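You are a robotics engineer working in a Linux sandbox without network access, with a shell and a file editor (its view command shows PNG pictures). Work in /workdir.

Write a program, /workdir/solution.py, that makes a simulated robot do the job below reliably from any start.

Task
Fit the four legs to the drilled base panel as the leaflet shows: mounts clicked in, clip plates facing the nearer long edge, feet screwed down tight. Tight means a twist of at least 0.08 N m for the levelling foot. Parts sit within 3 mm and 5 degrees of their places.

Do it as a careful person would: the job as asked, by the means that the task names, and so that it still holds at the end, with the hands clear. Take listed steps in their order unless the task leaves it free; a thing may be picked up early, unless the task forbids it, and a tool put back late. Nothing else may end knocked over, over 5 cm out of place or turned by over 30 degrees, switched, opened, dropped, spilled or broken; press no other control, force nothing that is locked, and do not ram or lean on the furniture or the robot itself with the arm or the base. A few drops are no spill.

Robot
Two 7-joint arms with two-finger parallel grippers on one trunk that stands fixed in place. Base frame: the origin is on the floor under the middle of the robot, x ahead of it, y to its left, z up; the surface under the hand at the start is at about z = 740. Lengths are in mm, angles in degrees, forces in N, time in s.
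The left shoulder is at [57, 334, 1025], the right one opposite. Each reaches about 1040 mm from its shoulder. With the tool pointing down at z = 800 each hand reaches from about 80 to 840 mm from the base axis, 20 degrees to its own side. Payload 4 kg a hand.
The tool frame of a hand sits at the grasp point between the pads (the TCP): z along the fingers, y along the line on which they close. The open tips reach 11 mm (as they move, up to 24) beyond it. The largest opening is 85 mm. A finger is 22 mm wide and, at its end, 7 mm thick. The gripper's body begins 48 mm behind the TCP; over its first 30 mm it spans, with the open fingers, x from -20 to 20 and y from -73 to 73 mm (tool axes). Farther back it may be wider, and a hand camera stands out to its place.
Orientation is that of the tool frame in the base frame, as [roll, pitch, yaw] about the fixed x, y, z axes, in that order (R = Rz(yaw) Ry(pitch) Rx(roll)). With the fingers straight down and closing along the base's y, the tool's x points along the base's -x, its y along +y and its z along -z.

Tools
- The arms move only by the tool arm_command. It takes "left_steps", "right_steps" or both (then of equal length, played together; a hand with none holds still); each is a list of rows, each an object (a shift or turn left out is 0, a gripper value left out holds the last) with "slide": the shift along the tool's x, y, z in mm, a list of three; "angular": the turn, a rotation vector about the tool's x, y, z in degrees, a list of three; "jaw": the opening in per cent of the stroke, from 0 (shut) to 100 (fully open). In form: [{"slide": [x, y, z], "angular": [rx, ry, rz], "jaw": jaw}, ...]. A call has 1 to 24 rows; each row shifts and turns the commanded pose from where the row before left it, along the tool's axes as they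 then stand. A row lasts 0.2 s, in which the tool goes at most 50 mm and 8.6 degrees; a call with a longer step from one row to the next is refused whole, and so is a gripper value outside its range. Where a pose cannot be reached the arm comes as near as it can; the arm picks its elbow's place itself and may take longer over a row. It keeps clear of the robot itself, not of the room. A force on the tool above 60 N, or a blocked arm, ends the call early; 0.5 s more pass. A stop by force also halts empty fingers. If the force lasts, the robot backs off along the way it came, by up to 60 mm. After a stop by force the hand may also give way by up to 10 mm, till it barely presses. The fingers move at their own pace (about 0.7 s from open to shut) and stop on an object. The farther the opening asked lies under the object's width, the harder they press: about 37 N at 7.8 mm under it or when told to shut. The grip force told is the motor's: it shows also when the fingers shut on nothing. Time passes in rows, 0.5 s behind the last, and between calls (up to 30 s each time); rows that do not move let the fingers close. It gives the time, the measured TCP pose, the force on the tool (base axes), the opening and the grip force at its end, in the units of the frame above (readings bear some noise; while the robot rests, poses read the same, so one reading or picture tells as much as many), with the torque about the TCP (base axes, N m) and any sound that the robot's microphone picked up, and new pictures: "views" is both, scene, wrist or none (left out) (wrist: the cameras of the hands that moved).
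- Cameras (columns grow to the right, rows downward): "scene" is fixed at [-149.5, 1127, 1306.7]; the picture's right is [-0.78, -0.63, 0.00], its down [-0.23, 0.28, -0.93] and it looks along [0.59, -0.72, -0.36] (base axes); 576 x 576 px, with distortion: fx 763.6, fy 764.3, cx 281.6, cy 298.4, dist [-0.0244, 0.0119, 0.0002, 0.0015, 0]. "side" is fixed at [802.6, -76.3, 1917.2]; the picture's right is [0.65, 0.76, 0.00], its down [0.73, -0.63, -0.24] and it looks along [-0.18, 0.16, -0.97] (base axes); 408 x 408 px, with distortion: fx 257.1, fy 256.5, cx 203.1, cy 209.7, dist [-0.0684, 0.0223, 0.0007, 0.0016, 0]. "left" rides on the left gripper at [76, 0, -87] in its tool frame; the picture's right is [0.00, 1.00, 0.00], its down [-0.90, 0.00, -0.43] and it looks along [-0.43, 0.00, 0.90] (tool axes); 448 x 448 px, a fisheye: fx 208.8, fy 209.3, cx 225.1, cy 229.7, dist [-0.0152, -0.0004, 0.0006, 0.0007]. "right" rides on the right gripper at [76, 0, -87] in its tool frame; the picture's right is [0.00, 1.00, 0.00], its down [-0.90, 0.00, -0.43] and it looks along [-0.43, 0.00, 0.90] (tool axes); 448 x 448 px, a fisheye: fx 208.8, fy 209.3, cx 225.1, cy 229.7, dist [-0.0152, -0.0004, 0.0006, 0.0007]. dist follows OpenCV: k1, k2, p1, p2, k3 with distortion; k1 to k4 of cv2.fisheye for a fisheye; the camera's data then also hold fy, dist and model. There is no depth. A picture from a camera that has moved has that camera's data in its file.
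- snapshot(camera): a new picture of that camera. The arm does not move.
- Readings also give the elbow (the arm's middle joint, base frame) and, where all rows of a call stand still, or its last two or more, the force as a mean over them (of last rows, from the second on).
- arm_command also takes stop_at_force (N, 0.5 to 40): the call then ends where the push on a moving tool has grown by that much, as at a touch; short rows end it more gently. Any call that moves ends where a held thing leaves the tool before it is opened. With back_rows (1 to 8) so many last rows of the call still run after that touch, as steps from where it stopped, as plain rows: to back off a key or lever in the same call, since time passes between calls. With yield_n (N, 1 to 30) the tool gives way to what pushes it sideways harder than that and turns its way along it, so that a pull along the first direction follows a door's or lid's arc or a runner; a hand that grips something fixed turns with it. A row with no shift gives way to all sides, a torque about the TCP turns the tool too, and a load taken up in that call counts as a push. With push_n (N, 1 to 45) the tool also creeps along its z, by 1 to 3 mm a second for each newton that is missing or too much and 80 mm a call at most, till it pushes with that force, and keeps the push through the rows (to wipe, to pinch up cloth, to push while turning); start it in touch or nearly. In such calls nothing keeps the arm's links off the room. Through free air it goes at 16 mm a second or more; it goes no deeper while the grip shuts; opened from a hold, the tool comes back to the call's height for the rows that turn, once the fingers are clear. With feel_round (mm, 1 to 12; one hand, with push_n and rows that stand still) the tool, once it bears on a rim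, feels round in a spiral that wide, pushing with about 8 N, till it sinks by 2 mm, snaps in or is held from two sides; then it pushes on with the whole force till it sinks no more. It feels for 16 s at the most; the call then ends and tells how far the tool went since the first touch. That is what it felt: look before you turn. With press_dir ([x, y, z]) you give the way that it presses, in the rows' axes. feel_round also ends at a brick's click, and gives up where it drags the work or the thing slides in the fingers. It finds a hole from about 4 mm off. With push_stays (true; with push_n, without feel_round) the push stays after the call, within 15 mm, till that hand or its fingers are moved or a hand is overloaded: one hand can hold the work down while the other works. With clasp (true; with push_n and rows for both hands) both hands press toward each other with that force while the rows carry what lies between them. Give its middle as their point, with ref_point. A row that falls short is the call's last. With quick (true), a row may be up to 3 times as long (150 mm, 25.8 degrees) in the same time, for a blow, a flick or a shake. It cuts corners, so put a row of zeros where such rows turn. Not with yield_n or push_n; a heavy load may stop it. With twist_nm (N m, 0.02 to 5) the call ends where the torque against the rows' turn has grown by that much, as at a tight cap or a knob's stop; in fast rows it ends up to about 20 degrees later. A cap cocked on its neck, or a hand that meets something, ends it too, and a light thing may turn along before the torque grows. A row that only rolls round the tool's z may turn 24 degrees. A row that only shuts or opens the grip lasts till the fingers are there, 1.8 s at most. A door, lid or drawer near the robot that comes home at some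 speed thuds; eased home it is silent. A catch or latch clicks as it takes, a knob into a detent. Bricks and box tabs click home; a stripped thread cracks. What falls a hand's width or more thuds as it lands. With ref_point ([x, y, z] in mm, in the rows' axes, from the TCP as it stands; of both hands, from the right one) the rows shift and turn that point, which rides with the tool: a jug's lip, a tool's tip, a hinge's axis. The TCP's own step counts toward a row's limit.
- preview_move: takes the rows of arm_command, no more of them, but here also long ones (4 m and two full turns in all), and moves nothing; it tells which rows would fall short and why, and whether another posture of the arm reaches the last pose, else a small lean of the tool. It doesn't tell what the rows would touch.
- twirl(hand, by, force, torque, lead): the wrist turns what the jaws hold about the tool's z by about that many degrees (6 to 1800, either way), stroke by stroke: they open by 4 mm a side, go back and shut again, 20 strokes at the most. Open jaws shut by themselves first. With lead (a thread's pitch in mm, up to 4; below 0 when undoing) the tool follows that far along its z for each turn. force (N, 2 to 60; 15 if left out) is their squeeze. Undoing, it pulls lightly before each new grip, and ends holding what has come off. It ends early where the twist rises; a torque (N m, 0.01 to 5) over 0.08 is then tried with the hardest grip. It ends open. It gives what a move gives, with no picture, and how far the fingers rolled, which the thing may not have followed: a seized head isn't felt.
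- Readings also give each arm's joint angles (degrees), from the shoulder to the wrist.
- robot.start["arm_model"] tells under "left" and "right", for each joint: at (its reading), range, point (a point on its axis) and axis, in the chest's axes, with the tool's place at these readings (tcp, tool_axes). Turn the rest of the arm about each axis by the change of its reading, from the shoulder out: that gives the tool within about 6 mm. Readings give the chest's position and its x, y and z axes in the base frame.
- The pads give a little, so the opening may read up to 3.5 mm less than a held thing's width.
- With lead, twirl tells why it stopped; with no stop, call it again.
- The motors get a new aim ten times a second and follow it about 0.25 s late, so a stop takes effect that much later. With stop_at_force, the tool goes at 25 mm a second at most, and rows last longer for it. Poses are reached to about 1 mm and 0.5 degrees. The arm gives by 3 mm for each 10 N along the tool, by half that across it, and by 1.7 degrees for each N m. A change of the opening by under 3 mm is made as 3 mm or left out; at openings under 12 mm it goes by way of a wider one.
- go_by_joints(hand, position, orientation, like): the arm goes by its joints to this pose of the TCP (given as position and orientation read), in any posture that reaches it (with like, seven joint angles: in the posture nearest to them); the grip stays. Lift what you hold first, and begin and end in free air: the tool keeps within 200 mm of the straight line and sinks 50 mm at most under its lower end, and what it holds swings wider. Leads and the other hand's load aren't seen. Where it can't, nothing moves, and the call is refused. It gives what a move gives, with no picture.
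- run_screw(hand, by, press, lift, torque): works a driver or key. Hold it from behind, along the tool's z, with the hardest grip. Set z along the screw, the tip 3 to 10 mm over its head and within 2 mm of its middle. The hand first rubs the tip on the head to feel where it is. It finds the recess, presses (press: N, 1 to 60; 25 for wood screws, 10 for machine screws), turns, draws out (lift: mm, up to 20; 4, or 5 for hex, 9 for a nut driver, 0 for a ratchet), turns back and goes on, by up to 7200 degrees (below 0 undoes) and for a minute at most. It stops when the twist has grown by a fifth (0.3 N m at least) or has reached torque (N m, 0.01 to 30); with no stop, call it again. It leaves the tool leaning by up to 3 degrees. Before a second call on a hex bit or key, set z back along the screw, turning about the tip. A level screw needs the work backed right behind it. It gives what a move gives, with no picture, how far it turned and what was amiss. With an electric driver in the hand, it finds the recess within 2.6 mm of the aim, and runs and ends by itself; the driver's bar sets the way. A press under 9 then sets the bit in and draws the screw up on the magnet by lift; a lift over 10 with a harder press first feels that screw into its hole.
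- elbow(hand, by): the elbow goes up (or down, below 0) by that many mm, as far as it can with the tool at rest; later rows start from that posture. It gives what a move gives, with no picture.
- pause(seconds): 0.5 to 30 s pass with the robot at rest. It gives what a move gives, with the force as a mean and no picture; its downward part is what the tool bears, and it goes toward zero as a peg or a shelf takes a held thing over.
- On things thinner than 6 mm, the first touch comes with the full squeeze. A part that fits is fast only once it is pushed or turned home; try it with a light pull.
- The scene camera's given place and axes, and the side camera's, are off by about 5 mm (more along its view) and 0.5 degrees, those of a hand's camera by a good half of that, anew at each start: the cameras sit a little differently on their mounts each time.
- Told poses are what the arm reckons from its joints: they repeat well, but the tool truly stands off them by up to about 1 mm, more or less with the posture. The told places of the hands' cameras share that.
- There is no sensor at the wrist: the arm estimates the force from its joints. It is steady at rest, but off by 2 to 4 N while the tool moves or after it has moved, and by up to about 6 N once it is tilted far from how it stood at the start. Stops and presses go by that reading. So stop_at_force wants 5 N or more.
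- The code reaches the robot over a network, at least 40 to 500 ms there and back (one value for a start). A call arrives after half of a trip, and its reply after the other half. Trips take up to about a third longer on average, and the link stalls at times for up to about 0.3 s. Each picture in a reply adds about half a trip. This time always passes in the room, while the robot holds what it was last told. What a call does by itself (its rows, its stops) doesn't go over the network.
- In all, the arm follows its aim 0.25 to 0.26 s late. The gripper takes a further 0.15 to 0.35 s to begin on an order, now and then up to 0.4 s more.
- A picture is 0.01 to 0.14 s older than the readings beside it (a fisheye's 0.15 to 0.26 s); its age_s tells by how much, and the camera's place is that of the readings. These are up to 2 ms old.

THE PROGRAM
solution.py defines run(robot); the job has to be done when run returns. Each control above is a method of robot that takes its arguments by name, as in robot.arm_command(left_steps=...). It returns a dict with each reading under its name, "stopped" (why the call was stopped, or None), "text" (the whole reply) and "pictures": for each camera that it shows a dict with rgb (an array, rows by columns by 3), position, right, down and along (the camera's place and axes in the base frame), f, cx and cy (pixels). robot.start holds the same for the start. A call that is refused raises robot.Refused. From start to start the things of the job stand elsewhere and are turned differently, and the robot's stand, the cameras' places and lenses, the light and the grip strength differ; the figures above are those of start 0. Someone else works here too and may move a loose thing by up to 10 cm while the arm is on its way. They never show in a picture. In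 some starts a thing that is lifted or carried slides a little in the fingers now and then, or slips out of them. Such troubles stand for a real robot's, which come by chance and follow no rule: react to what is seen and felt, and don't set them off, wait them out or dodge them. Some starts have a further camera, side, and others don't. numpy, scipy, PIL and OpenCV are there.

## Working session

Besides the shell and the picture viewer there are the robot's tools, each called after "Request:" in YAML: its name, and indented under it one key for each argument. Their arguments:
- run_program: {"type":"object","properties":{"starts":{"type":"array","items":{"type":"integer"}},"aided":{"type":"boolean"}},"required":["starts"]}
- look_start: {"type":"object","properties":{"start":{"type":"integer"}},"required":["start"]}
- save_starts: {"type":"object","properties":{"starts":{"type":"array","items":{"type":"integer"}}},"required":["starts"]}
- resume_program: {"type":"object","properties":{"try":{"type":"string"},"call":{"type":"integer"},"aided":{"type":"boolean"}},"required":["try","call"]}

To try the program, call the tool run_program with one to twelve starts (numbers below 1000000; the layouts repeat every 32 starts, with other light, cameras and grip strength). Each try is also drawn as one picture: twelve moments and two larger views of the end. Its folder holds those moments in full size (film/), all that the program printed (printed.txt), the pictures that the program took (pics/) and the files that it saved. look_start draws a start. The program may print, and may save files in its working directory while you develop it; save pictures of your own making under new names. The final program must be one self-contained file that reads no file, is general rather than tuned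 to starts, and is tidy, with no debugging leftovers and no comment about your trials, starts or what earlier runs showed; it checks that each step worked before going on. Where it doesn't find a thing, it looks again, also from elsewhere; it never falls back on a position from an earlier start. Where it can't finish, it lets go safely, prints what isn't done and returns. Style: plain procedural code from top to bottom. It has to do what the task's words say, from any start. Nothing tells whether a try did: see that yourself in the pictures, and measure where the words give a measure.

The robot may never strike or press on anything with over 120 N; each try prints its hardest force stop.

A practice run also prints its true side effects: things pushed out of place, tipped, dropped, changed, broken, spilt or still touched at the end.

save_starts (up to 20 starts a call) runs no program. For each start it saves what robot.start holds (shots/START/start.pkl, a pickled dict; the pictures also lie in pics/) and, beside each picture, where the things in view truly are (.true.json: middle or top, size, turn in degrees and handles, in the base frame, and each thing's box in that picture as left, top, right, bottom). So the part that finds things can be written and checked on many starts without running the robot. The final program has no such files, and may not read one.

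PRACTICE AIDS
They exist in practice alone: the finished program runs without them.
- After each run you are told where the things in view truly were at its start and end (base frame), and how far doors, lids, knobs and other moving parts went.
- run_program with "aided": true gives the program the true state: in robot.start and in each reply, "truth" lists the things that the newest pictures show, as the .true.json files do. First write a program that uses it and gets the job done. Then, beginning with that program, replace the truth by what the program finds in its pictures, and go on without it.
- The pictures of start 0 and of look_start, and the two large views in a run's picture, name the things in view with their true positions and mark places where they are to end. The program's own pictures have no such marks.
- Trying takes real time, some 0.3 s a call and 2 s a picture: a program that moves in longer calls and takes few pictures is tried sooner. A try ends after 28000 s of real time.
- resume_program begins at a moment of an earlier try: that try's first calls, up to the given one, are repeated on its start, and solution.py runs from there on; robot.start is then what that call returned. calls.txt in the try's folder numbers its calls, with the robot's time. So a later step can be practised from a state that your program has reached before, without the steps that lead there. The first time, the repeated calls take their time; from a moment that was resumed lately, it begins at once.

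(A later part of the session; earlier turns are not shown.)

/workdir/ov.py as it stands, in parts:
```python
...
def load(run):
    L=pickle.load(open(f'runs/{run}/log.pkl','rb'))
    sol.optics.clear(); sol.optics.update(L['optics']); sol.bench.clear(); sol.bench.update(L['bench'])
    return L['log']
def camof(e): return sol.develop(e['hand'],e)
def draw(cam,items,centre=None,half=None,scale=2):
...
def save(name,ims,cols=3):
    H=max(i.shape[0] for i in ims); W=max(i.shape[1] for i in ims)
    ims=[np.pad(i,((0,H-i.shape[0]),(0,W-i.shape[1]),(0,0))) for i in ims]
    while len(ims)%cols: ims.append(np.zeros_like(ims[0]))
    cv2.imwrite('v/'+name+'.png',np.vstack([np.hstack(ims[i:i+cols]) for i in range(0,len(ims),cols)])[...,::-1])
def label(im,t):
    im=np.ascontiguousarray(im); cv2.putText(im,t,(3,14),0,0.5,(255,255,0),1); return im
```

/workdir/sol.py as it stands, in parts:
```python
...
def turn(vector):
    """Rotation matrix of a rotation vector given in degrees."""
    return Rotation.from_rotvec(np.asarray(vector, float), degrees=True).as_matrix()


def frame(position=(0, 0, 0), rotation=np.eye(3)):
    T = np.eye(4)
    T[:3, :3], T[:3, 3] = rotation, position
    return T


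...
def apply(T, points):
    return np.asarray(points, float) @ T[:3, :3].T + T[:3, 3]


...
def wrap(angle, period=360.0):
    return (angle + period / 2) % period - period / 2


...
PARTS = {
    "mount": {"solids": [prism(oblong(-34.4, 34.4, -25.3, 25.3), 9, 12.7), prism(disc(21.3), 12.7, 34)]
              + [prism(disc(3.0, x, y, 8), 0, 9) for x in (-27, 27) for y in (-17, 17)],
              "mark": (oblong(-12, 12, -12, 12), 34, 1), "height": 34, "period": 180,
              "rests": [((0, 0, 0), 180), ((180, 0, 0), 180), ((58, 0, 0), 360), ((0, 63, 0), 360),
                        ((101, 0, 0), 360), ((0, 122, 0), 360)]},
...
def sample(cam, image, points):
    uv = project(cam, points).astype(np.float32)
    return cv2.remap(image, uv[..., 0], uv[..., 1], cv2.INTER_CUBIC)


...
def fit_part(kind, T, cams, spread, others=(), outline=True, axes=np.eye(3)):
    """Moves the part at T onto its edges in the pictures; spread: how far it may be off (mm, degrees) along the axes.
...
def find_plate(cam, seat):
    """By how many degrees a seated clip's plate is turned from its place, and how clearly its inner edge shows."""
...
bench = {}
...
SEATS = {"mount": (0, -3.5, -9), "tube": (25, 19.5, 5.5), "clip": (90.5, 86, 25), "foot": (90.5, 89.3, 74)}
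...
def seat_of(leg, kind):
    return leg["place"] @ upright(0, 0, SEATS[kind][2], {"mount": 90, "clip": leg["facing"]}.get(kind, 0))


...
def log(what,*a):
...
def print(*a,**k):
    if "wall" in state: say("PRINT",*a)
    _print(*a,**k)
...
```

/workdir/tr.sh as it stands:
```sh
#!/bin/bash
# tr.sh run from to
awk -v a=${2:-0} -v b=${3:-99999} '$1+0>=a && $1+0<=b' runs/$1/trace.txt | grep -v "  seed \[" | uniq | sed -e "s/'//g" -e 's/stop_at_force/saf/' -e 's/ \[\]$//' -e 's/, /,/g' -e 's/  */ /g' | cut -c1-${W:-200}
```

```bash
cd /workdir; ls runs | tail -15; grep -n "step clip\|step foot\|plate\|PRINT" runs/025_start51/trace.txt | cut -c1-150; for r in runs/021_start* runs/025_start*; do echo $r $(grep "plate" $r/trace.txt | awk '{ if ($2=="plate" && $3=="after") printf "F%.1f ", $5; else printf "%.1f ", $3}'); done
```

```text
022_start47
022_start48
022_start49
022_start50
022_start52
023_start50
024_start50
025_start51
025_start53
025_start54
025_start55
025_start56
025_start57
025_start80
025_start82
26: 143.6 PRINT near right leg, mount: the part slipped out of the fingers
67: 284.5 PRINT near right leg, mount: the part slipped out of the fingers
205: 607.2 step clip far right 0
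218: 640.7 step clip far right 1
220: 644.4 plate 1.5000000000000002 1.0684252
221: 644.4 step clip near right 0
234: 680.5 step clip near right 1
236: 682.8 plate 0.0 0.8585464
237: 682.8 step clip far left 0
253: 728.2 step clip far left 1
255: 730.5 plate -4.0 0.8001991
262: 753.4 step clip far left 2
264: 757.3 plate 2.5 0.8870216
265: 757.3 step clip near left 0
279: 793.7 step clip near left 1
281: 796.0 plate 1.0 0.94525975
282: 796.0 step foot near left 0
302: 947.3 step foot near left 1
305: 952.5 plate after foot -1.0 0.89830357
306: 952.5 step foot far left 0
312: 974.9 PRINT far left leg, foot: the part slipped out of the fingers
313: 974.9 step foot far left 1
316: 981.4 plate after foot 4.0 0.8897924
326:1024.7 PRINT far left leg, foot: the part slipped out of the fingers
327:1024.7 step foot far left 2
330:1031.2 plate after foot 3.0000000000000004 0.8523041
351:1199.4 step foot far left 3
354:1204.2 plate after foot 0.0 0.633498
355:1204.2 step foot near right 0
373:1351.7 step foot near right 1
376:1359.2 plate after foot -1.0 0.8867583
377:1359.2 step foot far right 0
404:1524.3 step foot far right 1
407:1528.8 plate after foot 5.5 0.8793617
408:1533.4 PRINT All four legs are fitted.
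runs/021_start17
runs/021_start34 -1.5 1.5 -40.0 -0.5 0.0 F0.0 F0.0 F-0.5 F0.0 F0.0
runs/021_start35 -0.5 -2.5 -0.5 0.5 F1.5 F0.0 F2.0 F1.5
runs/021_start36 -0.5 17.0 0.5 -0.5 0.0 F0.5 F0.0 F0.0 F3.0
runs/021_start37 0.5 -1.0 0.5 0.0 F0.5 F-1.5 F-1.5 F-1.0
runs/021_start38 -18.0 -1.0 1.5 -0.5 0.5 F2.0 F2.0 F1.0 F-3.0
runs/021_start39 1.0 0.5 -8.0 1.5 0.5 F-0.5 F2.5 F1.0 F-1.0 F0.0
runs/021_start40 -1.0 2.0 0.0 0.5 F0.5 F0.0 F5.0 F-1.0
runs/021_start41 -0.5 -0.5 -6.0 -0.5 0.0 F-1.0 F-1.0 F-1.5 F-1.0
runs/021_start45 -1.5 -1.5 -0.5 0.0 F1.0 F-1.0 F-0.5 F0.0
runs/025_start51 1.5 0.0 -4.0 2.5 1.0 F-1.0 F4.0 F3.0 F0.0 F-1.0 F5.5
runs/025_start53 0.0 40.0 0.0 0.5 1.5 F2.0 F2.0 F-1.0 F-0.5 F0.5 F0.5
runs/025_start54 0.5 1.0 -1.5 0.5 F0.5 F2.0 F-1.5 F-1.0 F0.0 F0.0
runs/025_start55
runs/025_start56 -2.5 -1.5 -40.0 0.0 0.5 F1.5 F-3.0 F0.0 F-1.0 F0.0 F0.5
runs/025_start57 0.0 -1.0 -4.0 4.0 -1.5 1.0 F1.5 F0.5 F1.0 F-1.0 F-1.5 F-2.0 F-1.0 F-1.0 F-1.0 F-1.0 F-3.0 F1.0 F-1.0 F-1.5 F0.5
runs/025_start80 -40.0 40.0 -40.0 40.0 -40.0 -40.0 -39.5 -40.0 -40.0 -40.0 -40.0
runs/025_start82 -0.5 0.5 -1.0 19.0 8.0 -1.0 F0.0 F-0.5 F-4.0 F-2.0 F-3.5 F0.5
```

```bash
cd /workdir; cat st.py; python st.py 025 clip | cut -c1-260; python st.py 021 clip | cut -c1-260
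```

```text
# insertion statistics: heights after each push, per part
import sys,re,glob
for f in sorted(glob.glob(f'runs/{sys.argv[1]}*/trace.txt')):
    o=[]; cur=None; opt=''
    for l in open(f):
        w=l.split()
        if len(w)>4 and w[1]=='step':
            if w[2] in sys.argv[2:]: cur=w[2]; o.append('|' if w[5]=='0' else '')
            else: cur=None
        elif not cur or len(w)<2: continue
        elif 'push_n' in l: opt=('F' if 'feel_round' in l else '')+re.search(r"push_n': (\d+)",l).group(1)+('*' if 'snap' in l else '')
        elif w[1]=='at': o.append(opt+':'+re.findall(r'-?\d+\.\d+',l)[3])
        elif w[1]=='PRINT': o.append('!')
        elif 'twirl' in l: o.append('T')
    print(f.split('/')[1][9:],re.sub(' +',' ',' '.join(o))[:420])
51 | 8:71.8 8:25.7 | 8:69.2 8:25.4 | 8:65.6 8:26.3 8:24.8 8:24.8 | 8:65.9 8:25.6 
53 | 8:71.4 8:24.8 | ! 8:67.7 8:24.4 | 8:79.4 8:25.6 | 8:80.8 8:33.5 10:25.4 
54 | 8:66.0 8:25.4 | 8:63.8 8:25.9 | 8:72.3 8:25.8 | 8:69.1 8:25.1 
55 
56 | 8:74.0 8:25.8 | 8:70.0 8:27.3 10:24.9 | ! 8:64.2 8:25.3 | 8:64.5 8:24.3 
57 | 8:77.6 8:26.0 | 8:72.8 8:30.6 10:26.1 | 8:74.2 8:25.4 8:25.0 8:25.0 8:25.0 8:25.0 | 8:73.3 8:26.1 
80 | ! ! ! ! ! ! ! ! ! ! ! ! !
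82 | 8:80.1 8:37.6 10:25.4 | 8:82.3 8:47.3 10:25.4 | 8:76.2 8:24.8 | ! 8:80.3 8:37.0 10:25.3 8:25.1 8:25.1 
17 
34 | 8:79.9 8:38.8 10:25.2 | 8:81.7 8:45.9 10:24.8 | ! 8:81.4 8:48.4 10:25.5 | 8:80.9 8:45.8 10:25.1 
35 | 8:64.9 8:25.3 | 8:61.9 8:24.6 | 8:79.0 8:35.8 10:25.3 | 8:82.9 8:49.8 10:27.1 14:25.1 
36 | 8:83.1 8:36.6 10:24.6 | ! 8:80.5 8:39.5 10:24.6 | 8:75.5 8:35.3 10:25.1 | 8:81.5 8:44.8 10:25.2 
37 | 8:81.4 8:47.4 10:26.0 | 8:90.3 8:90.2 F12:23.5 8:23.4 | 8:68.4 8:25.7 | 8:66.3 8:25.3 
38 | ! 8:66.8 8:24.7 | 8:89.5 8:89.5 F12:26.1 8:26.0 | 8:63.0 8:24.6 | 8:64.5 8:24.6 
39 | 8:64.7 8:23.6 | 8:68.6 8:26.1 | 8:74.3 8:33.0 10:24.5 8:25.1 8:25.1 | 8:79.4 8:35.7 10:24.9 
40 | 8:71.6 8:24.9 | 8:80.2 8:34.3 10:24.7 | 8:80.2 8:37.2 10:25.3 | 8:80.1 8:47.4 10:27.0 14:25.9 
41 | 8:66.4 8:24.5 | 8:72.0 8:25.2 | 8:67.5 8:25.7 8:24.9 8:24.9 | 8:68.6 8:25.4 
45 | 8:82.0 8:43.9 10:24.2 | 8:83.9 8:41.2 10:24.9 | 8:69.1 8:25.2 | 8:59.1 8:25.4 
```

```bash
cd /workdir; cat ov.py; python - <<'E'
import pickle
d=pickle.load(open('runs/025_start51/log.pkl','rb'))
c=[l for l in d['log'] if l['tag']=='check'][-1]
print(c.keys()); 
for t in c['truth']: print(t)
E
ls runs/025_start51
```

```text
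import pickle, sys, cv2, numpy as np, importlib
import sol
from sol import *
def load(run):
    L=pickle.load(open(f'runs/{run}/log.pkl','rb'))
    sol.optics.clear(); sol.optics.update(L['optics']); sol.bench.clear(); sol.bench.update(L['bench'])
    return L['log']
def camof(e): return sol.develop(e['hand'],e)
def draw(cam,items,centre=None,half=None,scale=2):
    im=cv2.resize(cam['rgb'],None,fx=scale,fy=scale,interpolation=cv2.INTER_CUBIC).copy()
    for kind,T,col in items:
        p=contour(kind,T,cam['eye'])[0]
        for u,v in (project(cam,p)+0.5)*scale-0.5:
            if 0<=u<im.shape[1] and 0<=v<im.shape[0]: im[int(round(v))%im.shape[0],int(round(u))%im.shape[1]]=col
    if centre is not None:
        u,v=(project(cam,centre)*scale).astype(int); h=half*scale
        im=np.pad(im,((h,h),(h,h),(0,0)))[max(v,0):max(v,0)+2*h,max(u,0):max(u,0)+2*h]
    return im
def save(name,ims,cols=3):
    H=max(i.shape[0] for i in ims); W=max(i.shape[1] for i in ims)
    ims=[np.pad(i,((0,H-i.shape[0]),(0,W-i.shape[1]),(0,0))) for i in ims]
    while len(ims)%cols: ims.append(np.zeros_like(ims[0]))
    cv2.imwrite('v/'+name+'.png',np.vstack([np.hstack(ims[i:i+cols]) for i in range(0,len(ims),cols)])[...,::-1])
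def label(im,t):
    im=np.ascontiguousarray(im); cv2.putText(im,t,(3,14),0,0.5,(255,255,0),1); return im
dict_keys(['position', 'right', 'down', 'along', 'f', 'cx', 'cy', 'fy', 'dist', 'model', 'age_s', 'rgb', 'tool', 'lens', 'gap', 'hand', 'tag', 'info', 'time', 'truth', 'things'])
{'name': 'leg tube', 'centre': [567.0, 230.0, 804.0], 'size': [34.0, 34.0, 85.0], 'yaw': 179.0, 'tilt': 0, 'foot_top_z': [761.0, 846.0]}
{'name': 'kickboard clip', 'centre': [561.0, 230.0, 789.0], 'size': [46.0, 49.0, 16.0], 'yaw': -91.0, 'tilt': 0, 'foot_top_z': [781.0, 797.0]}
{'name': 'leg tube', 'centre': [567.0, -80.0, 804.0], 'size': [34.0, 34.0, 85.0], 'yaw': -91.0, 'tilt': 0, 'foot_top_z': [761.0, 846.0]}
{'name': 'kickboard clip', 'centre': [561.0, -80.0, 789.0], 'size': [46.0, 49.0, 16.0], 'yaw': -91.0, 'tilt': 0, 'foot_top_z': [781.0, 797.0]}
{'name': 'leg tube', 'centre': [743.0, 230.0, 804.0], 'size': [34.0, 34.0, 85.0], 'yaw': -92.0, 'tilt': 0, 'foot_top_z': [761.0, 846.0]}
{'name': 'kickboard clip', 'centre': [750.0, 231.0, 789.0], 'size': [46.0, 49.0, 16.0], 'yaw': 94.0, 'tilt': 0, 'foot_top_z': [781.0, 797.0]}
{'name': 'leg tube', 'centre': [744.0, -80.0, 804.0], 'size': [34.0, 34.0, 85.0], 'yaw': 0.0, 'tilt': 0, 'foot_top_z': [761.0, 846.0]}
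{'name': 'kickboard clip', 'centre': [749.0, -79.0, 789.0], 'size': [46.0, 49.0, 16.0], 'yaw': 96.0, 'tilt': 0, 'foot_top_z': [781.0, 797.0]}
{'name': 'leg mount', 'centre': [743.0, 230.0, 764.0], 'size': [70.0, 52.0, 34.0], 'yaw': 90.0, 'tilt': 0, 'foot_top_z': [747.0, 781.0]}
{'name': 'levelling foot', 'centre': [567.0, 230.0, 845.0], 'size': [54.0, 54.0, 30.0], 'yaw': -14.0, 'tilt': 0, 'foot_top_z': [830.0, 860.0]}
{'name': 'leg mount', 'centre': [743.0, -80.0, 764.0], 'size': [70.0, 52.0, 34.0], 'yaw': 90.0, 'tilt': 0, 'foot_top_z': [747.0, 781.0]}
{'name': 'levelling foot', 'centre': [744.0, -80.0, 845.0], 'size': [54.0, 54.0, 30.0], 'yaw': 85.0, 'tilt': 0, 'foot_top_z': [830.0, 860.0]}
{'name': 'leg mount', 'centre': [567.0, 230.0, 764.0], 'size': [70.0, 52.0, 34.0], 'yaw': 90.0, 'tilt': 0, 'foot_top_z': [747.0, 781.0]}
{'name': 'levelling foot', 'centre': [743.0, 230.0, 845.0], 'size': [54.0, 54.0, 30.0], 'yaw': -112.0, 'tilt': 0, 'foot_top_z': [830.0, 860.0]}
{'name': 'leg mount', 'centre': [567.0, -80.0, 764.0], 'size': [70.0, 52.0, 34.0], 'yaw': -89.0, 'tilt': 0, 'foot_top_z': [747.0, 781.0]}
{'name': 'levelling foot', 'centre': [567.0, -80.0, 845.0], 'size': [54.0, 54.0, 30.0], 'yaw': -129.0, 'tilt': 0, 'foot_top_z': [830.0, 860.0]}
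calls.txt
film
film.png
log.pkl
pics
printed.txt
solution.py
trace.txt
```

```bash
cd /workdir; cat > t70.py <<'E'
import glob,sys
from ov import *
for r in sorted(glob.glob('runs/021_start*')+glob.glob('runs/025_start*')+glob.glob('runs/022_start*')):
    try: L=load(r[5:])
    except Exception as e: continue
    out={}
    for k,e in enumerate(L):
        if e['tag']!='check' or e['info'][0] not in('clip','foot','tube') or not e['truth']: continue
        kind,seat=e['info']; p=seat[:2,3]
        near=lambda n,d=12:[t for t in e['truth'] if n in t['name'] and np.linalg.norm(np.array(t['centre'][:2])-p)<d]
        cl,tu,mo=near('clip'),near('tube'),near('mount')
        key=(round(p[0]/50),round(p[1]/50))
        far=p[0]>bench['panel'][0]
        s=f"{kind[0]}:"
        if tu: s+=f"t{wrap(tu[0]['yaw'],90):.0f}"
        if cl and kind!='tube':
            cs=frame((p[0],p[1],seat[2,3]-SEATS[kind][2]+SEATS['clip'][2]),turn((0,0,bench['panel'][3]+(0 if far else 180))))
            y,c=find_plate(camof(e),cs)
            s+=f" c{wrap(cl[0]['yaw']-90,180):.0f}({y:.1f})"
        out.setdefault(('far' if far else 'near')+('L' if p[1]>bench['panel'][1] else 'R'),[]).append(s)
    print(r[5:],round(bench['panel'][3],2))
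    for k,v in out.items(): print('    ',k,' | '.join(v[-6:]))
E
python t70.py
```

```text
021_start17 0.04
     nearL t:t0
     farL t:t-1
     nearR t:t1
     farR t: | t:t-2 | t:t-2 | t:t-2 | t:t-2 | t:t-2
021_start34 0.05
     nearL t:t0 | c:t0 c0(0.0) | f:t-2 c0(0.0)
     farL t:t-1 | c:t-1 | c:t0 c0(-0.5) | f:t-2 c0(0.0)
     nearR t:t0 | c:t0 c0(1.5) | f:t-1 c1(-0.5)
     farR t:t-1 | c:t0 c0(-1.5) | f:t0 c-1(0.0) | f:t-2 c0(0.0)
021_start35 0.05
     nearL t:t1 | c:t0 c0(0.5) | f:t-2 c2(1.5)
     farL t:t0 | c:t0 c0(-0.5) | f:t-2 c1(-0.5)
     nearR t:t-1 | c:t0 c0(-3.0) | f:t-2 c0(1.5)
     farR t:t-1 | c:t0 c0(-0.5) | f:t-2 c2(1.5)
021_start36 0.11
     nearL t:t0 | c:t0 c0(0.0) | f:t-2 c1(0.5)
     farL t:t0 | c:t0 c0(-0.5) | f:t-2 c0(0.0)
     nearR t:t1 | c:t1 | c:t1 c0(0.0) | f:t-1 c0(-0.5)
     farR t:t-2 | c:t0 c0(-0.5) | f:t-1 c3(3.0)
021_start37 0.08
     nearL t:t-2 | c:t-2 c0(0.0) | f:t-2 c0(0.5)
     farL t:t0 | c:t0 c0(0.5) | f:t-1 c-2(-2.0)
     nearR t:t-2 | c:t0 c-1(-1.0) | f:t-2 c-1(-1.5)
     farR t:t1 | c:t1 c0(0.5) | f:t-2 c0(-1.0)
021_start38 -0.06
     nearL t:t-1 | c:t0 c0(0.5) | f:t-2 c2(2.0)
     farL t:t0 | t:t0 | c:t0 c0(-0.5) | f:t-2 c2(2.0)
     nearR t:t-1 | c:t0 c2(1.5) | f:t-2 c3(1.0)
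     farR t:t-1 | c:t-1 | c:t0 c0(-1.0) | f:t-2 c-3(-3.0)
021_start39 0.02
     nearL t:t0 | c:t0 c0(0.5) | f:t0 c0(-0.5) | f:t-2 c1(2.5)
     farL t:t-2 | c:t0 c-7(-8.0) | c:t0 c2(1.0) | f:t-2 c2(1.0)
     nearR t:t-1 | c:t0 c0(0.5) | f:t-2 c0(-1.0)
     farR t:t-1 | c:t0 c0(1.0) | f:t-2 c0(0.0)
021_start40 0.02
     nearL t:t-1 | c:t-1 c0(0.0) | f:t-2 c0(0.0)
     farL t:t-1 | c:t0 c0(0.0) | f:t-2 c0(-0.5)
     nearR t:t-2 | c:t0 c0(2.5) | f:t-2 c2(5.0)
     farR t:t0 | c:t0 c0(-1.0) | f:t-2 c0(-0.5)
021_start41 -0.02
     nearL t:t0 | c:t0 c0(0.5) | f:t-2 c-1(-1.0)
     farL t:t0 | c:t0 c-6(-6.0) | c:t0 c0(-0.5) | f:t-1 c1(-0.5)
     nearR t:t-2 | c:t0 c0(-0.5) | f:t-2 c-2(-1.5)
     farR t:t-2 | c:t0 c-1(-0.5) | f:t-2 c0(-1.0)
021_start45 -0.01
     nearL t:t1 | c:t1 c0(0.0) | f:t-2 c1(1.0)
     farL t:t1 | c:t0 c0(-0.5) | f:t-2 c0(-1.0)
     nearR t:t0 | c:t0 c0(-1.0) | f:t-2 c-2(-0.5)
     farR t:t0 | c:t0 c-1(-1.5) | f:t-2 c0(0.0)
022_start46 0.03
     nearL t:t0 | c:t0 c0(0.0) | f:t0 c0(0.0) | f:t-2 c1(1.0)
     farL t: | t: | t:t0 | c:t0 c-4(-4.5) | c:t0 c-1(-1.5) | f:t-2 c-1(-2.0)
     nearR t:t-1 | c:t0 c0(0.5) | f:t0 c0(0.0) | f:t0 c0(0.0) | f:t-2 c1(0.5)
     farR t:t0 | c:t0 c7(7.0) | c:t0 c1(1.5) | f:t-2 c1(-0.5)
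022_start47 0.02
     nearL t: | t: | t:t-1 | c:t0 c0(0.0) | f:t0 c0(0.0) | f:t-2 c-1(-1.0)
     farL t:t1 | c:t1 | c:t0 c0(-1.0) | f:t0 c0(0.0) | f:t0 c0(-3.0) | f:t-2 c-1(0.0)
     nearR t:t-1 | c:t-1 | c:t-1 c-1(-0.5) | f:t-2 c0(0.0)
     farR t:t-1 | c:t-1 c0(-4.5) | c:t0 c5(5.0) | c:t0 c-3(-4.0) | c:t0 c1(0.5) | f:t-2 c1(1.5)
022_start48 0.04
     nearL t: | t:t-1
     farL t: | t: | t: | t: | t: | t:
022_start49 0.04
     nearL t:t0 | c:t0 | c:t0 c1(1.0) | f:t-2 c0(2.0)
     farL t:t-1 | c:t-1 c0(-0.5) | f:t-1 c0(-0.5) | f:t-2 c-1(-2.0)
     nearR t: | t:t0 | c:t0 c0(-1.0) | f:t0 c0(-0.5) | f:t-1 c0(0.0)
     farR t:t-1 | c:t0 c0(0.0) | f:t-2 c1(0.0)
022_start50 -0.08
     nearL c:t0 c-4(0.0) | c:t0 c-2(1.0) | c:t0 c-2(21.0) | c:t0 c-2(-8.5) | c:t0 c-2(-8.5) | c:t0 c-2(-9.0)
     farL t: | t: | t: | t: | t:t-1 | c:t0 c0(-1.5)
     nearR t:t-1 | c:t0 c0(-0.5)
     farR t: | t:t2 | c:t0 c-1(0.5)
022_start52 0.03
     nearL t:t2 | c:t0 | c:t0 c0(0.0) | f:t-2 c0(0.5)
     farL t: | t: | t:t1 | c:t1 c0(0.0) | f:t1 c0(0.0) | f:t-2 c-1(-5.5)
     nearR t: | t:t1 | c:t1 | c:t1 | c:t1 c-1(-1.0) | f:t-2 c-1(0.5)
     farR t: | t:t0 | c:t0 c-1(-0.5) | f:t0 c-1(-1.0) | f:t0 c-1(-1.5) | f:t-1 c-1(-1.0)
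025_start51 -0.05
     nearL t:t1 | c:t0 c0(1.0) | f:t-1 c-1(-1.0)
     farL t:t0 | c:t0 c0(-4.0) | c:t0 c3(2.5) | f:t0 c3(3.5) | f:t0 c3(3.0) | f:t-2 c4(0.0)
     nearR t:t-1 | c:t0 c0(0.0) | f:t-1 c-1(-0.5)
     farR t:t-2 | c:t-2 c0(1.5) | f:t0 c6(5.5)
025_start53 0.09
     nearL t: | t:t0 | c:t0 c1(2.0) | f:t0 c1(2.0) | f:t-2 c2(2.0)
     farL t: | t:t0 | c:t0 c0(0.5) | f:t0 c0(-1.0) | f:t-2 c0(-0.5)
     nearR t:t0 | c:t0 | c:t0 c0(0.0) | f:t-2 c0(0.5)
     farR t:t0 | c:t0 c0(0.0) | f:t-2 c1(0.5)
025_start54 -0.12
     nearL t:t-1 | c:t0 c0(0.5) | f:t0 c0(0.0) | f:t-2 c2(2.0)
     farL t: | t:t0 | c:t0 c0(-1.5) | f:t-2 c0(-1.5)
     nearR t: | t:t-2 | c:t-1 c0(1.0) | f:t-2 c-1(-1.0)
     farR t:t0 | c:t0 c0(0.5) | f:t0 c0(0.0) | f:t-2 c0(0.0)
025_start55 0.23
     nearL t: | t:t0
     farL t: | t:t-1
     nearR t: | t:t0
     farR t: | t: | t: | t: | t: | t:
025_start56 0.03
     nearL t:t-1 | c:t-1 c0(0.5) | f:t-2 c1(1.5)
     farL t:t2 | c:t2 | c:t1 c0(0.0) | f:t1 c0(-3.0) | f:t1 c0(0.0) | f:t-2 c0(-1.0)
     nearR t:t-1 | c:t-1 c-1(-1.5) | f:t-2 c-1(0.0)
     farR t:t1 | c:t1 c0(-2.5) | f:t-2 c-1(0.5)
025_start57 -0.13
     nearL t:t-1 | c:t-1 c0(0.5) | f:t-1 c0(-0.5) | f:t-1 c0(0.0) | f:t-1 c0(1.0) | f:t-2 c0(-1.0)
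     farL f:t0 c-1(-1.0) | f:t0 c-1(-3.0) | f:t0 c-1(1.0) | f:t0 c-1(-1.0) | f:t0 c-1(-2.0) | f:t0 c-1(0.0)
     nearR t:t0 | c:t0 c0(-1.0)
     farR t:t-1 | c:t-1 c0(0.0)
025_start80 0.0
     nearL t: | t: | t:t1
     farL t:t-1
     nearR t:t0
     farR c:t-1 | c:t-1 | c:t-1 | c:t-1 | c:t-1 | c:t-1
025_start82 -0.12
     nearL c:t0 | c:t0 c8(8.0) | c:t0 c-1(-1.5) | f:t0 c-1(-0.5) | f:t0 c-1(-1.0) | f:t-1 c-2(-4.0)
     farL t: | t:t-1 | c:t-1 c1(-1.0) | f:t-2 c-2(-2.5)
     nearR t:t0 | c:t0 c0(0.5) | f:t-2 c-1(-3.5)
     farR t:t-1 | c:t0 c0(0.0) | f:t-2 c1(0.5)
```

```bash
cd /workdir; cat > t71.py <<'E'
import glob,sys
from ov import *
ims=[]
for r,sel in (('025_start51',None),('022_start52',None),('021_start40',None),('022_start47',None)):
    L=load(r)
    for k,e in enumerate(L):
        if e['tag']!='check' or e['info'][0] not in('clip','foot') or not e['truth']: continue
        kind,seat=e['info']; p=seat[:2,3]
        cl=[t for t in e['truth'] if 'clip' in t['name'] and np.linalg.norm(np.array(t['centre'][:2])-p)<12]
        if not cl: continue
        far=p[0]>bench['panel'][0]
        cs=frame((p[0],p[1],seat[2,3]-SEATS[kind][2]+SEATS['clip'][2]),turn((0,0,bench['panel'][3]+(0 if far else 180))))
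        cam=camof(e); y,c=find_plate(cam,cs); tr=wrap(cl[0]['yaw']-90,180)
        if abs(y-tr)>2.4 or abs(tr)>5:
            ims.append(label(draw(cam,[],apply(cs,(20,0,16)),45,4),f'{r} {k} {kind} true {tr} seen {y:.1f}'))
save('a',ims[:12],4)
E
python t71.py; W=170 ./tr.sh 025_start51 1359 1530
```

```text
1359.2 #103 check
1359.2 seen foot [-0.5,0.2,-0.0] y-0.1 t[0.2,0.1] 0.86
1359.2 plate after foot -1.0 0.8867583
1359.2 step foot far right 0
1359.2 plan staging 6.3 right foot [845.8,-169.5,740.0] y-0.7 t[-0.0,-0.0] w 53.5 pitch 25 open 73.5 pick [ 842. -169. 770. -181. -0. -25. -0.] goal [ 622. 55. 786. -181.
1368.9 #104 pick foot [845.8,-169.5,740.0] y-0.7 t[-0.0,-0.0] -> [845.6,-169.3,740.0] y-0.4 t[-0.0,-0.0] 1.0
1376.1 r {saf: 12} [843.1,-169.8,769.5] [-179.6,-25.2,-0.1] F [-0.5,2.3,1.3] gap 73.9 q4 49.0 q7 -16.8
1377.8 carry 17 rows z [61,98,116,143,143,112,102,104,80]
1383.1 #105 stage
1383.1 hold foot [10.3,0.1,-27.8] y179.6 t[-24.4,-0.4] -> [10.5,0.7,-27.2] y179.4 t[-24.4,-0.2] 1.0
1386.3 r {saf: 6} [624.1,56.2,785.5] [-179.6,-25.1,-0.6] F [-1.7,0.2,1.2] gap 53.5 q4 77.0 q7 -50.0 [stopped in row 10 (right hand): the force on the tool changed by as m
1390.8 plan direct 14.5 right foot [626.2,55.6,755.7] y-1.1 t[-0.0,-0.0] w 53.5 pitch 0 open 73.5 pick [ 626. 56. 786. -136. 0. -0. 0.] goal [ 743. -80. 860. -150. 0. 0. 
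1394.3 #106 pick foot [626.2,55.6,755.7] y-1.1 t[-0.0,-0.0] -> [626.3,56.1,755.7] y-0.4 t[-0.0,-0.0] 0.98
1401.0 r {saf: 12} [626.3,56.6,786.9] [-179.9,0.3,44.8] F [-0.7,1.6,0.1] gap 73.9 q4 40.1 q7 8.4
1402.8 carry 9 rows z [58,58,58,58,58,63,63,63,63]
1407.0 #107 aim
1407.0 hold foot [-0.5,0.0,-31.2] y134.8 t[0.4,-0.1] -> [-0.3,0.7,-30.9] y134.8 t[0.5,-0.0] 1.0
1407.0 seat foot [ 0.64 -0.03 5.51] 0.9687608495598082
1410.4 r {saf: 8} [742.2,-80.5,880.1] [179.2,-2.9,30.2] F [-0.2,1.8,0.3] gap 53.5 q4 15.2 q7 9.6
1412.6 r {push_n: 8} [741.1,-80.3,875.3] [179.3,-3.0,30.2] F [0.2,1.1,7.4] gap 53.5 q4 17.9 q7 9.5
1412.6 at [-0.7,0.2,88.7] y-15.0 t[-3.4,-1.1]
1470.3 r twirl [738.4,-81.2,873.5] [178.6,-3.3,30.0] F [1.0,2.3,0.5] gap 66.4 q4 22.7 q7 9.2 [fingers rolled: 720.0,strokes: 6]
1513.6 r twirl [737.6,-81.3,872.9] [-176.9,-0.2,-77.2] F [0.2,1.4,-1.3] gap 66.8 q4 21.5 q7 -95.4 [fingers rolled: 492.0,strokes: 5,stopped: the twist at the wrist rose t
1516.4 twist 0.06 [-176.9,-0.2,-78.9] [0.1,2.9,0.3]
1517.7 twist 0.08 [-177.0,-0.1,-81.0] [0.5,2.7,1.3]
1519.1 twist 0.19 [-177.0,0.0,-82.9] [-0.1,2.9,0.2]
1520.4 twist 0.38 [-177.1,0.1,-84.7] [0.8,1.1,-0.5]
1524.3 step foot far right 1
1528.8 #108 check
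1528.8 seen foot [0.2,0.5,0.6] y-0.2 t[-0.4,-0.3] 0.87
1528.8 plate after foot 5.5 0.8793617
```

View /workdir/v/a.png

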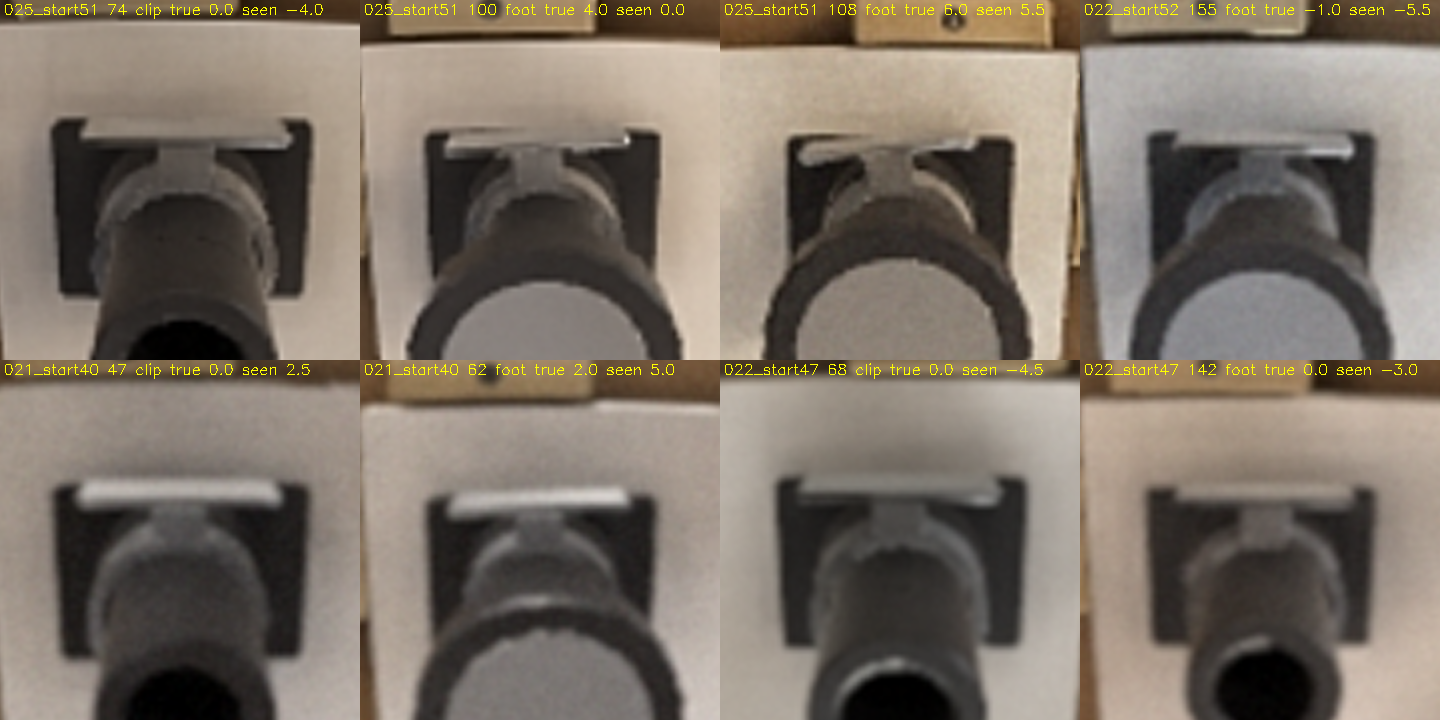

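```bash
cd /workdir; cat > t72.py <<'E'
import glob,sys,pickle
from ov import *
D=[]
for r in sorted(glob.glob('runs/01[5-9]_start*')+glob.glob('runs/02*_start*')):
    try: L=load(r[5:])
    except Exception as e: continue
    for k,e in enumerate(L):
        if e['tag']!='check' or e['info'][0] not in('clip','foot') or not e.get('truth'): continue
        kind,seat=e['info'][:2]; p=seat[:2,3]
        cl=[t for t in e['truth'] if 'clip' in t['name'] and np.linalg.norm(np.array(t['centre'][:2])-p)<12]
        ft=[t for t in e['truth'] if 'foot' in t['name'] and np.linalg.norm(np.array(t['centre'][:2])-p)<12]
        far=p[0]>bench['panel'][0]
        place=frame((p[0],p[1],seat[2,3]-SEATS[kind][2]),turn((0,0,bench['panel'][3])))
        cam=camof(e); cam={k:v for k,v in cam.items() if k not in('truth','things','info')}
        tr=wrap(cl[0]['yaw']-(90 if far else -90)) if cl else None
        D.append(dict(run=r[5:],k=k,kind=kind,cam=cam,leg=dict(place=place,facing=0 if far else 180),true=tr,z=cl[0]['centre'][2] if cl else None,foot=bool(ft)))
print(len(D),sum(d['true'] is not None for d in D))
pickle.dump(D,open('plates.pkl','wb'))
print(sorted((d['true'],d['z']) for d in D if d['true'] is not None and (abs(d['true'])>3 or d['z']!=789)))
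E
python t72.py
```

```text
234 210
[(-7.0, 789.0), (-6.0, 789.0), (-4.0, 789.0), (-4.0, 789.0), (-4.0, 789.0), (-4.0, 789.0), (-4.0, 789.0), (4.0, 789.0), (4.0, 789.0), (5.0, 789.0), (6.0, 789.0), (7.0, 789.0), (8.0, 789.0)]
```

```bash
cd /workdir; cat > t73.py <<'E'
import pickle,sys
from ov import *
D=pickle.load(open('plates.pkl','rb'))
def refine(d):
    leg=d['leg']; others=[(PARTS[k]['solids'],seat_of(leg,k)) for k in ('tube','clip')+(('foot',) if d['foot'] else ())]
    T,q=fit_part('mount',seat_of(leg,'mount'),[d['cam']],(3,3,0.3,0.05,0.05,0.5),others)
    return T[:3,3]-seat_of(leg,'mount')[:3,3],q
def prof(cam,seat,pts,nrm,swell,half=1.0):
    yaws=np.arange(-40,40.1,0.25)
    R=np.array([turn((0,0,y)) for y in yaws])
    def light(p):
        P=np.einsum('aij,nj->ani',R,p)
        return sample(cam,cam['tones'],apply(seat,P))[...,0]
    return yaws,np.log((light(pts+(swell-half)*nrm)+10)/(light(pts+(swell+half)*nrm)+10))
out=[]
for d in D:
    sh,q=refine(d); d['sh']=sh; d['q']=q
    seat=frame((sh[0],sh[1],0))@seat_of(d['leg'],'clip'); cam=d['cam']
    res=[find_plate(cam,seat)[0]]
    for group in ([(29,22.7,16),(29.6,22.7,16),(30.3,22.7,16),(30.9,22.7,16),(30.9,22.7,14)],[(x,6.5,16) for x in (23,24,25,26)]):
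        pts=np.array([(x,s*y,z) for s in(-1,1) for x,y,z in group]); nrm=np.array([(0,s,0) for s in(-1,1) for _ in group])
        S=[]
        for sw in np.arange(-1,1.1,0.25):
            yaws,c=prof(cam,seat,pts,nrm,sw); S.append(c.mean(1))
        S=np.array(S); i,j=np.unravel_index(S.argmax(),S.shape); res+= [yaws[j],S.max(),np.arange(-1,1.1,0.25)[i]]
    d['res']=res
    if d['true'] is not None: out.append([d['true']]+res+[q]+list(sh[:2]))
out=np.array(out)
for n,c in (('slope',1),('ends',2),('neck',5)):
    e=out[:,c]-out[:,0]; print(n,e.mean().round(2),e.std().round(2),np.sort(np.abs(e))[-8:])
print('contrast ends',np.percentile(out[:,3],[0,5,50,100]),'neck',np.percentile(out[:,6],[0,5,50,100]),'swell',out[:,4].mean(),out[:,7].mean())
print('q',np.percentile(out[:,8],[0,5,50,100]),'shift',out[:,9:].std(0),np.abs(out[:,9:]).max(0))
for n,e in (('mean ends+neck',(out[:,2]+out[:,5])/2),('median',np.median(out[:,[1,2,5]],1)),('mean3',np.mean(out[:,[1,2,5]],1))):
    e=e-out[:,0]; print(n,e.mean().round(2),e.std().round(2),np.sort(np.abs(e))[-8:])
print([np.round(d['res'],1)[[0,1,2,4,5]].tolist() for d in D if d['true'] is None])
pickle.dump(D,open('plates.pkl','wb'))
E
OMP_NUM_THREADS=1 python t73.py
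```

```text
slope -0.05 3.63 [ 5.   5.5  6.5  6.5  7.5  8.  25.5 39.5]
ends 0.96 5.47 [20.25 22.   22.5  25.5  29.5  31.   33.25 34.25]
neck 2.11 9.36 [31.25 33.   33.5  33.5  42.   42.   42.   44.  ]
contrast ends [0.07 0.49 0.73 1.2 ] neck [0.17 0.23 0.43 0.87] swell 0.444047619047619 0.1869047619047619
q [0.64 0.67 0.76 1.  ] shift [0.73 0.5 ] [2.09 1.48]
mean ends+neck 1.54 5.75 [16.   16.62 16.75 19.75 31.12 32.25 33.   33.75]
median 0.64 4.28 [ 4.5   8.   20.25 22.   22.5  25.5  25.5  30.5 ]
mean3 1.01 4.13 [11.67 12.08 17.25 18.58 19.   20.17 20.33 26.33]
[[39.5, 4.0, 0.0, -40.0, 0.1], [-27.0, 0.2, 0.0, 34.2, 0.1], [-18.0, 2.5, 0.0, -36.2, 0.1], [19.0, 1.8, 0.0, 27.2, 0.0], [40.0, -2.5, 0.0, -40.0, 0.1], [20.5, 2.5, 0.0, 33.2, 0.2], [40.0, -24.2, 0.2, -22.8, 0.2], [17.5, -6.2, 0.0, 5.0, 0.1], [19.0, -5.2, 0.0, 33.2, 0.1], [19.0, 0.5, 0.0, 29.0, 0.2], [-23.5, 3.5, 0.0, -37.2, 0.1], [40.0, 4.0, 0.0, 37.5, 0.1], [-40.0, 4.5, 0.0, -34.8, 0.1], [40.0, -0.5, 0.0, -33.5, 0.1], [-40.0, -5.0, 0.0, 36.0, 0.1], [40.0, 5.2, 0.0, 36.5, 0.1], [-40.0, 3.8, 0.0, -40.0, 0.1], [40.0, 3.5, 0.0, 33.5, 0.1], [-40.0, -3.2, 0.0, -33.2, 0.1], [-40.0, 4.2, 0.0, -36.8, 0.1], [-40.0, -3.0, 0.0, 32.5, 0.1], [-40.0, -6.2, 0.0, -34.0, 0.1], [40.0, 4.0, 0.0, -32.2, 0.2], [19.0, 2.5, 0.0, 35.2, 0.2]]
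```

```bash
cd /workdir; cat > t74.py <<'E'
import pickle,sys
from ov import *
D=pickle.load(open('plates.pkl','rb'))
yaws=np.arange(-40,40.1,0.25); R=np.array([turn((0,0,y)) for y in yaws])
G={'slope':([(28.3,y,16) for y in range(9,21)],(-1,0,0)),
   'ends':([(29,22.7,16),(29.6,22.7,16),(30.3,22.7,16),(30.9,22.7,16),(30.9,22.7,14)],(0,1,0)),
   'neck':([(x,6.5,16) for x in (23,24,25,26)],(0,1,0))}
SW=np.arange(-1.5,1.6,0.25)
def scores(d,sh,half=1.0,mode='log'):
    seat=frame((sh[0],sh[1],0))@seat_of(d['leg'],'clip'); cam=d['cam']; out={}
    for n,(g,nr) in G.items():
        pts=np.array([(x,s*y,z) for s in(-1,1) for x,y,z in g]); nrm=np.array([(nr[0],s*nr[1],0) for s in(-1,1) for _ in g])
        light=lambda p: sample(cam,cam['tones'],apply(seat,np.einsum('aij,nj->ani',R,p)))[...,0]
        c=np.array([np.log((light(pts+(sw-half)*nrm)+10)/(light(pts+(sw+half)*nrm)+10)) for sw in SW])
        out[n]=(c.mean(2)-0.5*c.std(2)*(n=='slope')).max(0)
    return out
if __name__=='__main__':
  for useshift in (0,1):
    S=[scores(d,d['sh']*useshift) for d in D]
    ok=[i for i,d in enumerate(D) if d['true'] is not None]; tr=np.array([D[i]['true'] for i in ok])
    for w in ((1,0,0),(1,1,0),(1,1,1),(1,2,2),(1,3,3),(1,0,3),(1,3,0)):
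        tot=[sum(a*s[n] for a,n in zip(w,G))/sum(w) for s in S]
        e=np.array([yaws[tot[i].argmax()] for i in ok])-tr
        print(useshift,w,np.median(e).round(2),np.percentile(np.abs(e),[68,90,97]),np.sort(np.abs(e))[-8:],'contrast',np.sort([tot[i].max() for i in ok])[:4],'none',np.sort([tot[i].max() for i,d in enumerate(D) if d['true'] is None])[-3:])
        if w==(1,2,2): bad=[(ok[j],e[j]) for j in np.argsort(-np.abs(e))[:12]]
  ims=[]
  for i,e in bad:
    d=D[i]; s=frame((d['sh'][0],d['sh'][1],0))
    ims.append(label(draw(d['cam'],[('mount',s@seat_of(d['leg'],'mount'),(0,255,0))],apply(seat_of(d['leg'],'clip'),(20,0,16)),45,4),f"{d['run']} {d['k']} true {d['true']} err {e:.1f}"))
  save('a',ims,4)
E
OMP_NUM_THREADS=1 python t74.py
```

```text
0 (1, 0, 0) 0.0 [0.75 2.5  4.61] [ 4.25  4.75  5.25  6.25  6.5   7.   24.   24.5 ] contrast [0.14 0.16 0.19 0.2 ] none [0.07 0.07 0.09]
0 (1, 1, 0) 0.25 [ 1.    1.75 16.45] [ 5.5  20.5  22.   26.   26.25 32.   34.25 35.75] contrast [0.08 0.13 0.18 0.2 ] none [0.03 0.03 0.1 ]
0 (1, 1, 1) 0.25 [ 1.25  1.75 21.32] [19.5  22.   23.25 23.75 26.   26.25 27.5  30.25] contrast [0.09 0.11 0.18 0.18] none [0.05 0.06 0.14]
0 (1, 2, 2) 0.25 [ 1.25  2.   23.09] [22.   23.5  24.   26.   26.25 27.5  29.75 41.75] contrast [0.09 0.11 0.15 0.19] none [0.06 0.07 0.16]
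0 (1, 3, 3) 0.25 [ 1.25  2.   23.86] [23.5  24.   26.   26.25 27.5  29.75 38.   41.75] contrast [0.08 0.1  0.15 0.2 ] none [0.06 0.07 0.18]
0 (1, 0, 3) 0.25 [ 1.5   2.5  26.66] [25.75 27.   27.5  29.   41.75 42.   42.   44.  ] contrast [0.14 0.2  0.21 0.25] none [0.12 0.14 0.17]
0 (1, 3, 0) 0.25 [ 1.    1.75 21.53] [20.25 22.   26.   26.25 30.5  32.   34.25 35.75] contrast [0.07 0.17 0.19 0.24] none [0.01 0.01 0.16]
1 (1, 0, 0) -0.12 [1.   2.5  5.11] [ 4.75  5.25  6.5   6.5   7.5   8.   27.25 32.5 ] contrast [0.14 0.14 0.2  0.2 ] none [0.06 0.11 0.12]
1 (1, 1, 0) -0.25 [ 1.    1.52 17.31] [ 8.   20.75 22.5  25.5  26.5  31.75 33.75 34.  ] contrast [0.08 0.11 0.18 0.2 ] none [0.04 0.05 0.1 ]
1 (1, 1, 1) -0.25 [ 1.    1.75 22.23] [21.5  22.5  23.   23.75 25.5  26.5  29.5  32.25] contrast [0.09 0.11 0.16 0.18] none [0.06 0.08 0.12]
1 (1, 2, 2) -0.25 [ 1.    2.   23.05] [22.5  23.25 23.75 25.5  26.5  31.5  32.25 34.25] contrast [0.09 0.11 0.16 0.19] none [0.07 0.08 0.15]
1 (1, 3, 3) 0.0 [ 1.    2.   23.05] [22.5  23.25 23.75 25.5  26.5  31.5  32.25 34.25] contrast [0.09 0.11 0.16 0.19] none [0.08 0.08 0.16]
1 (1, 0, 3) 0.0 [ 1.03  2.5  28.31] [23.75 30.   31.   31.   42.   42.   42.   44.  ] contrast [0.15 0.21 0.21 0.23] none [0.12 0.14 0.15]
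1 (1, 3, 0) 0.0 [ 1.    1.75 21.89] [20.25 22.5  25.5  26.5  29.   31.75 33.75 34.  ] contrast [0.07 0.15 0.2  0.23] none [0.01 0.02 0.15]
```

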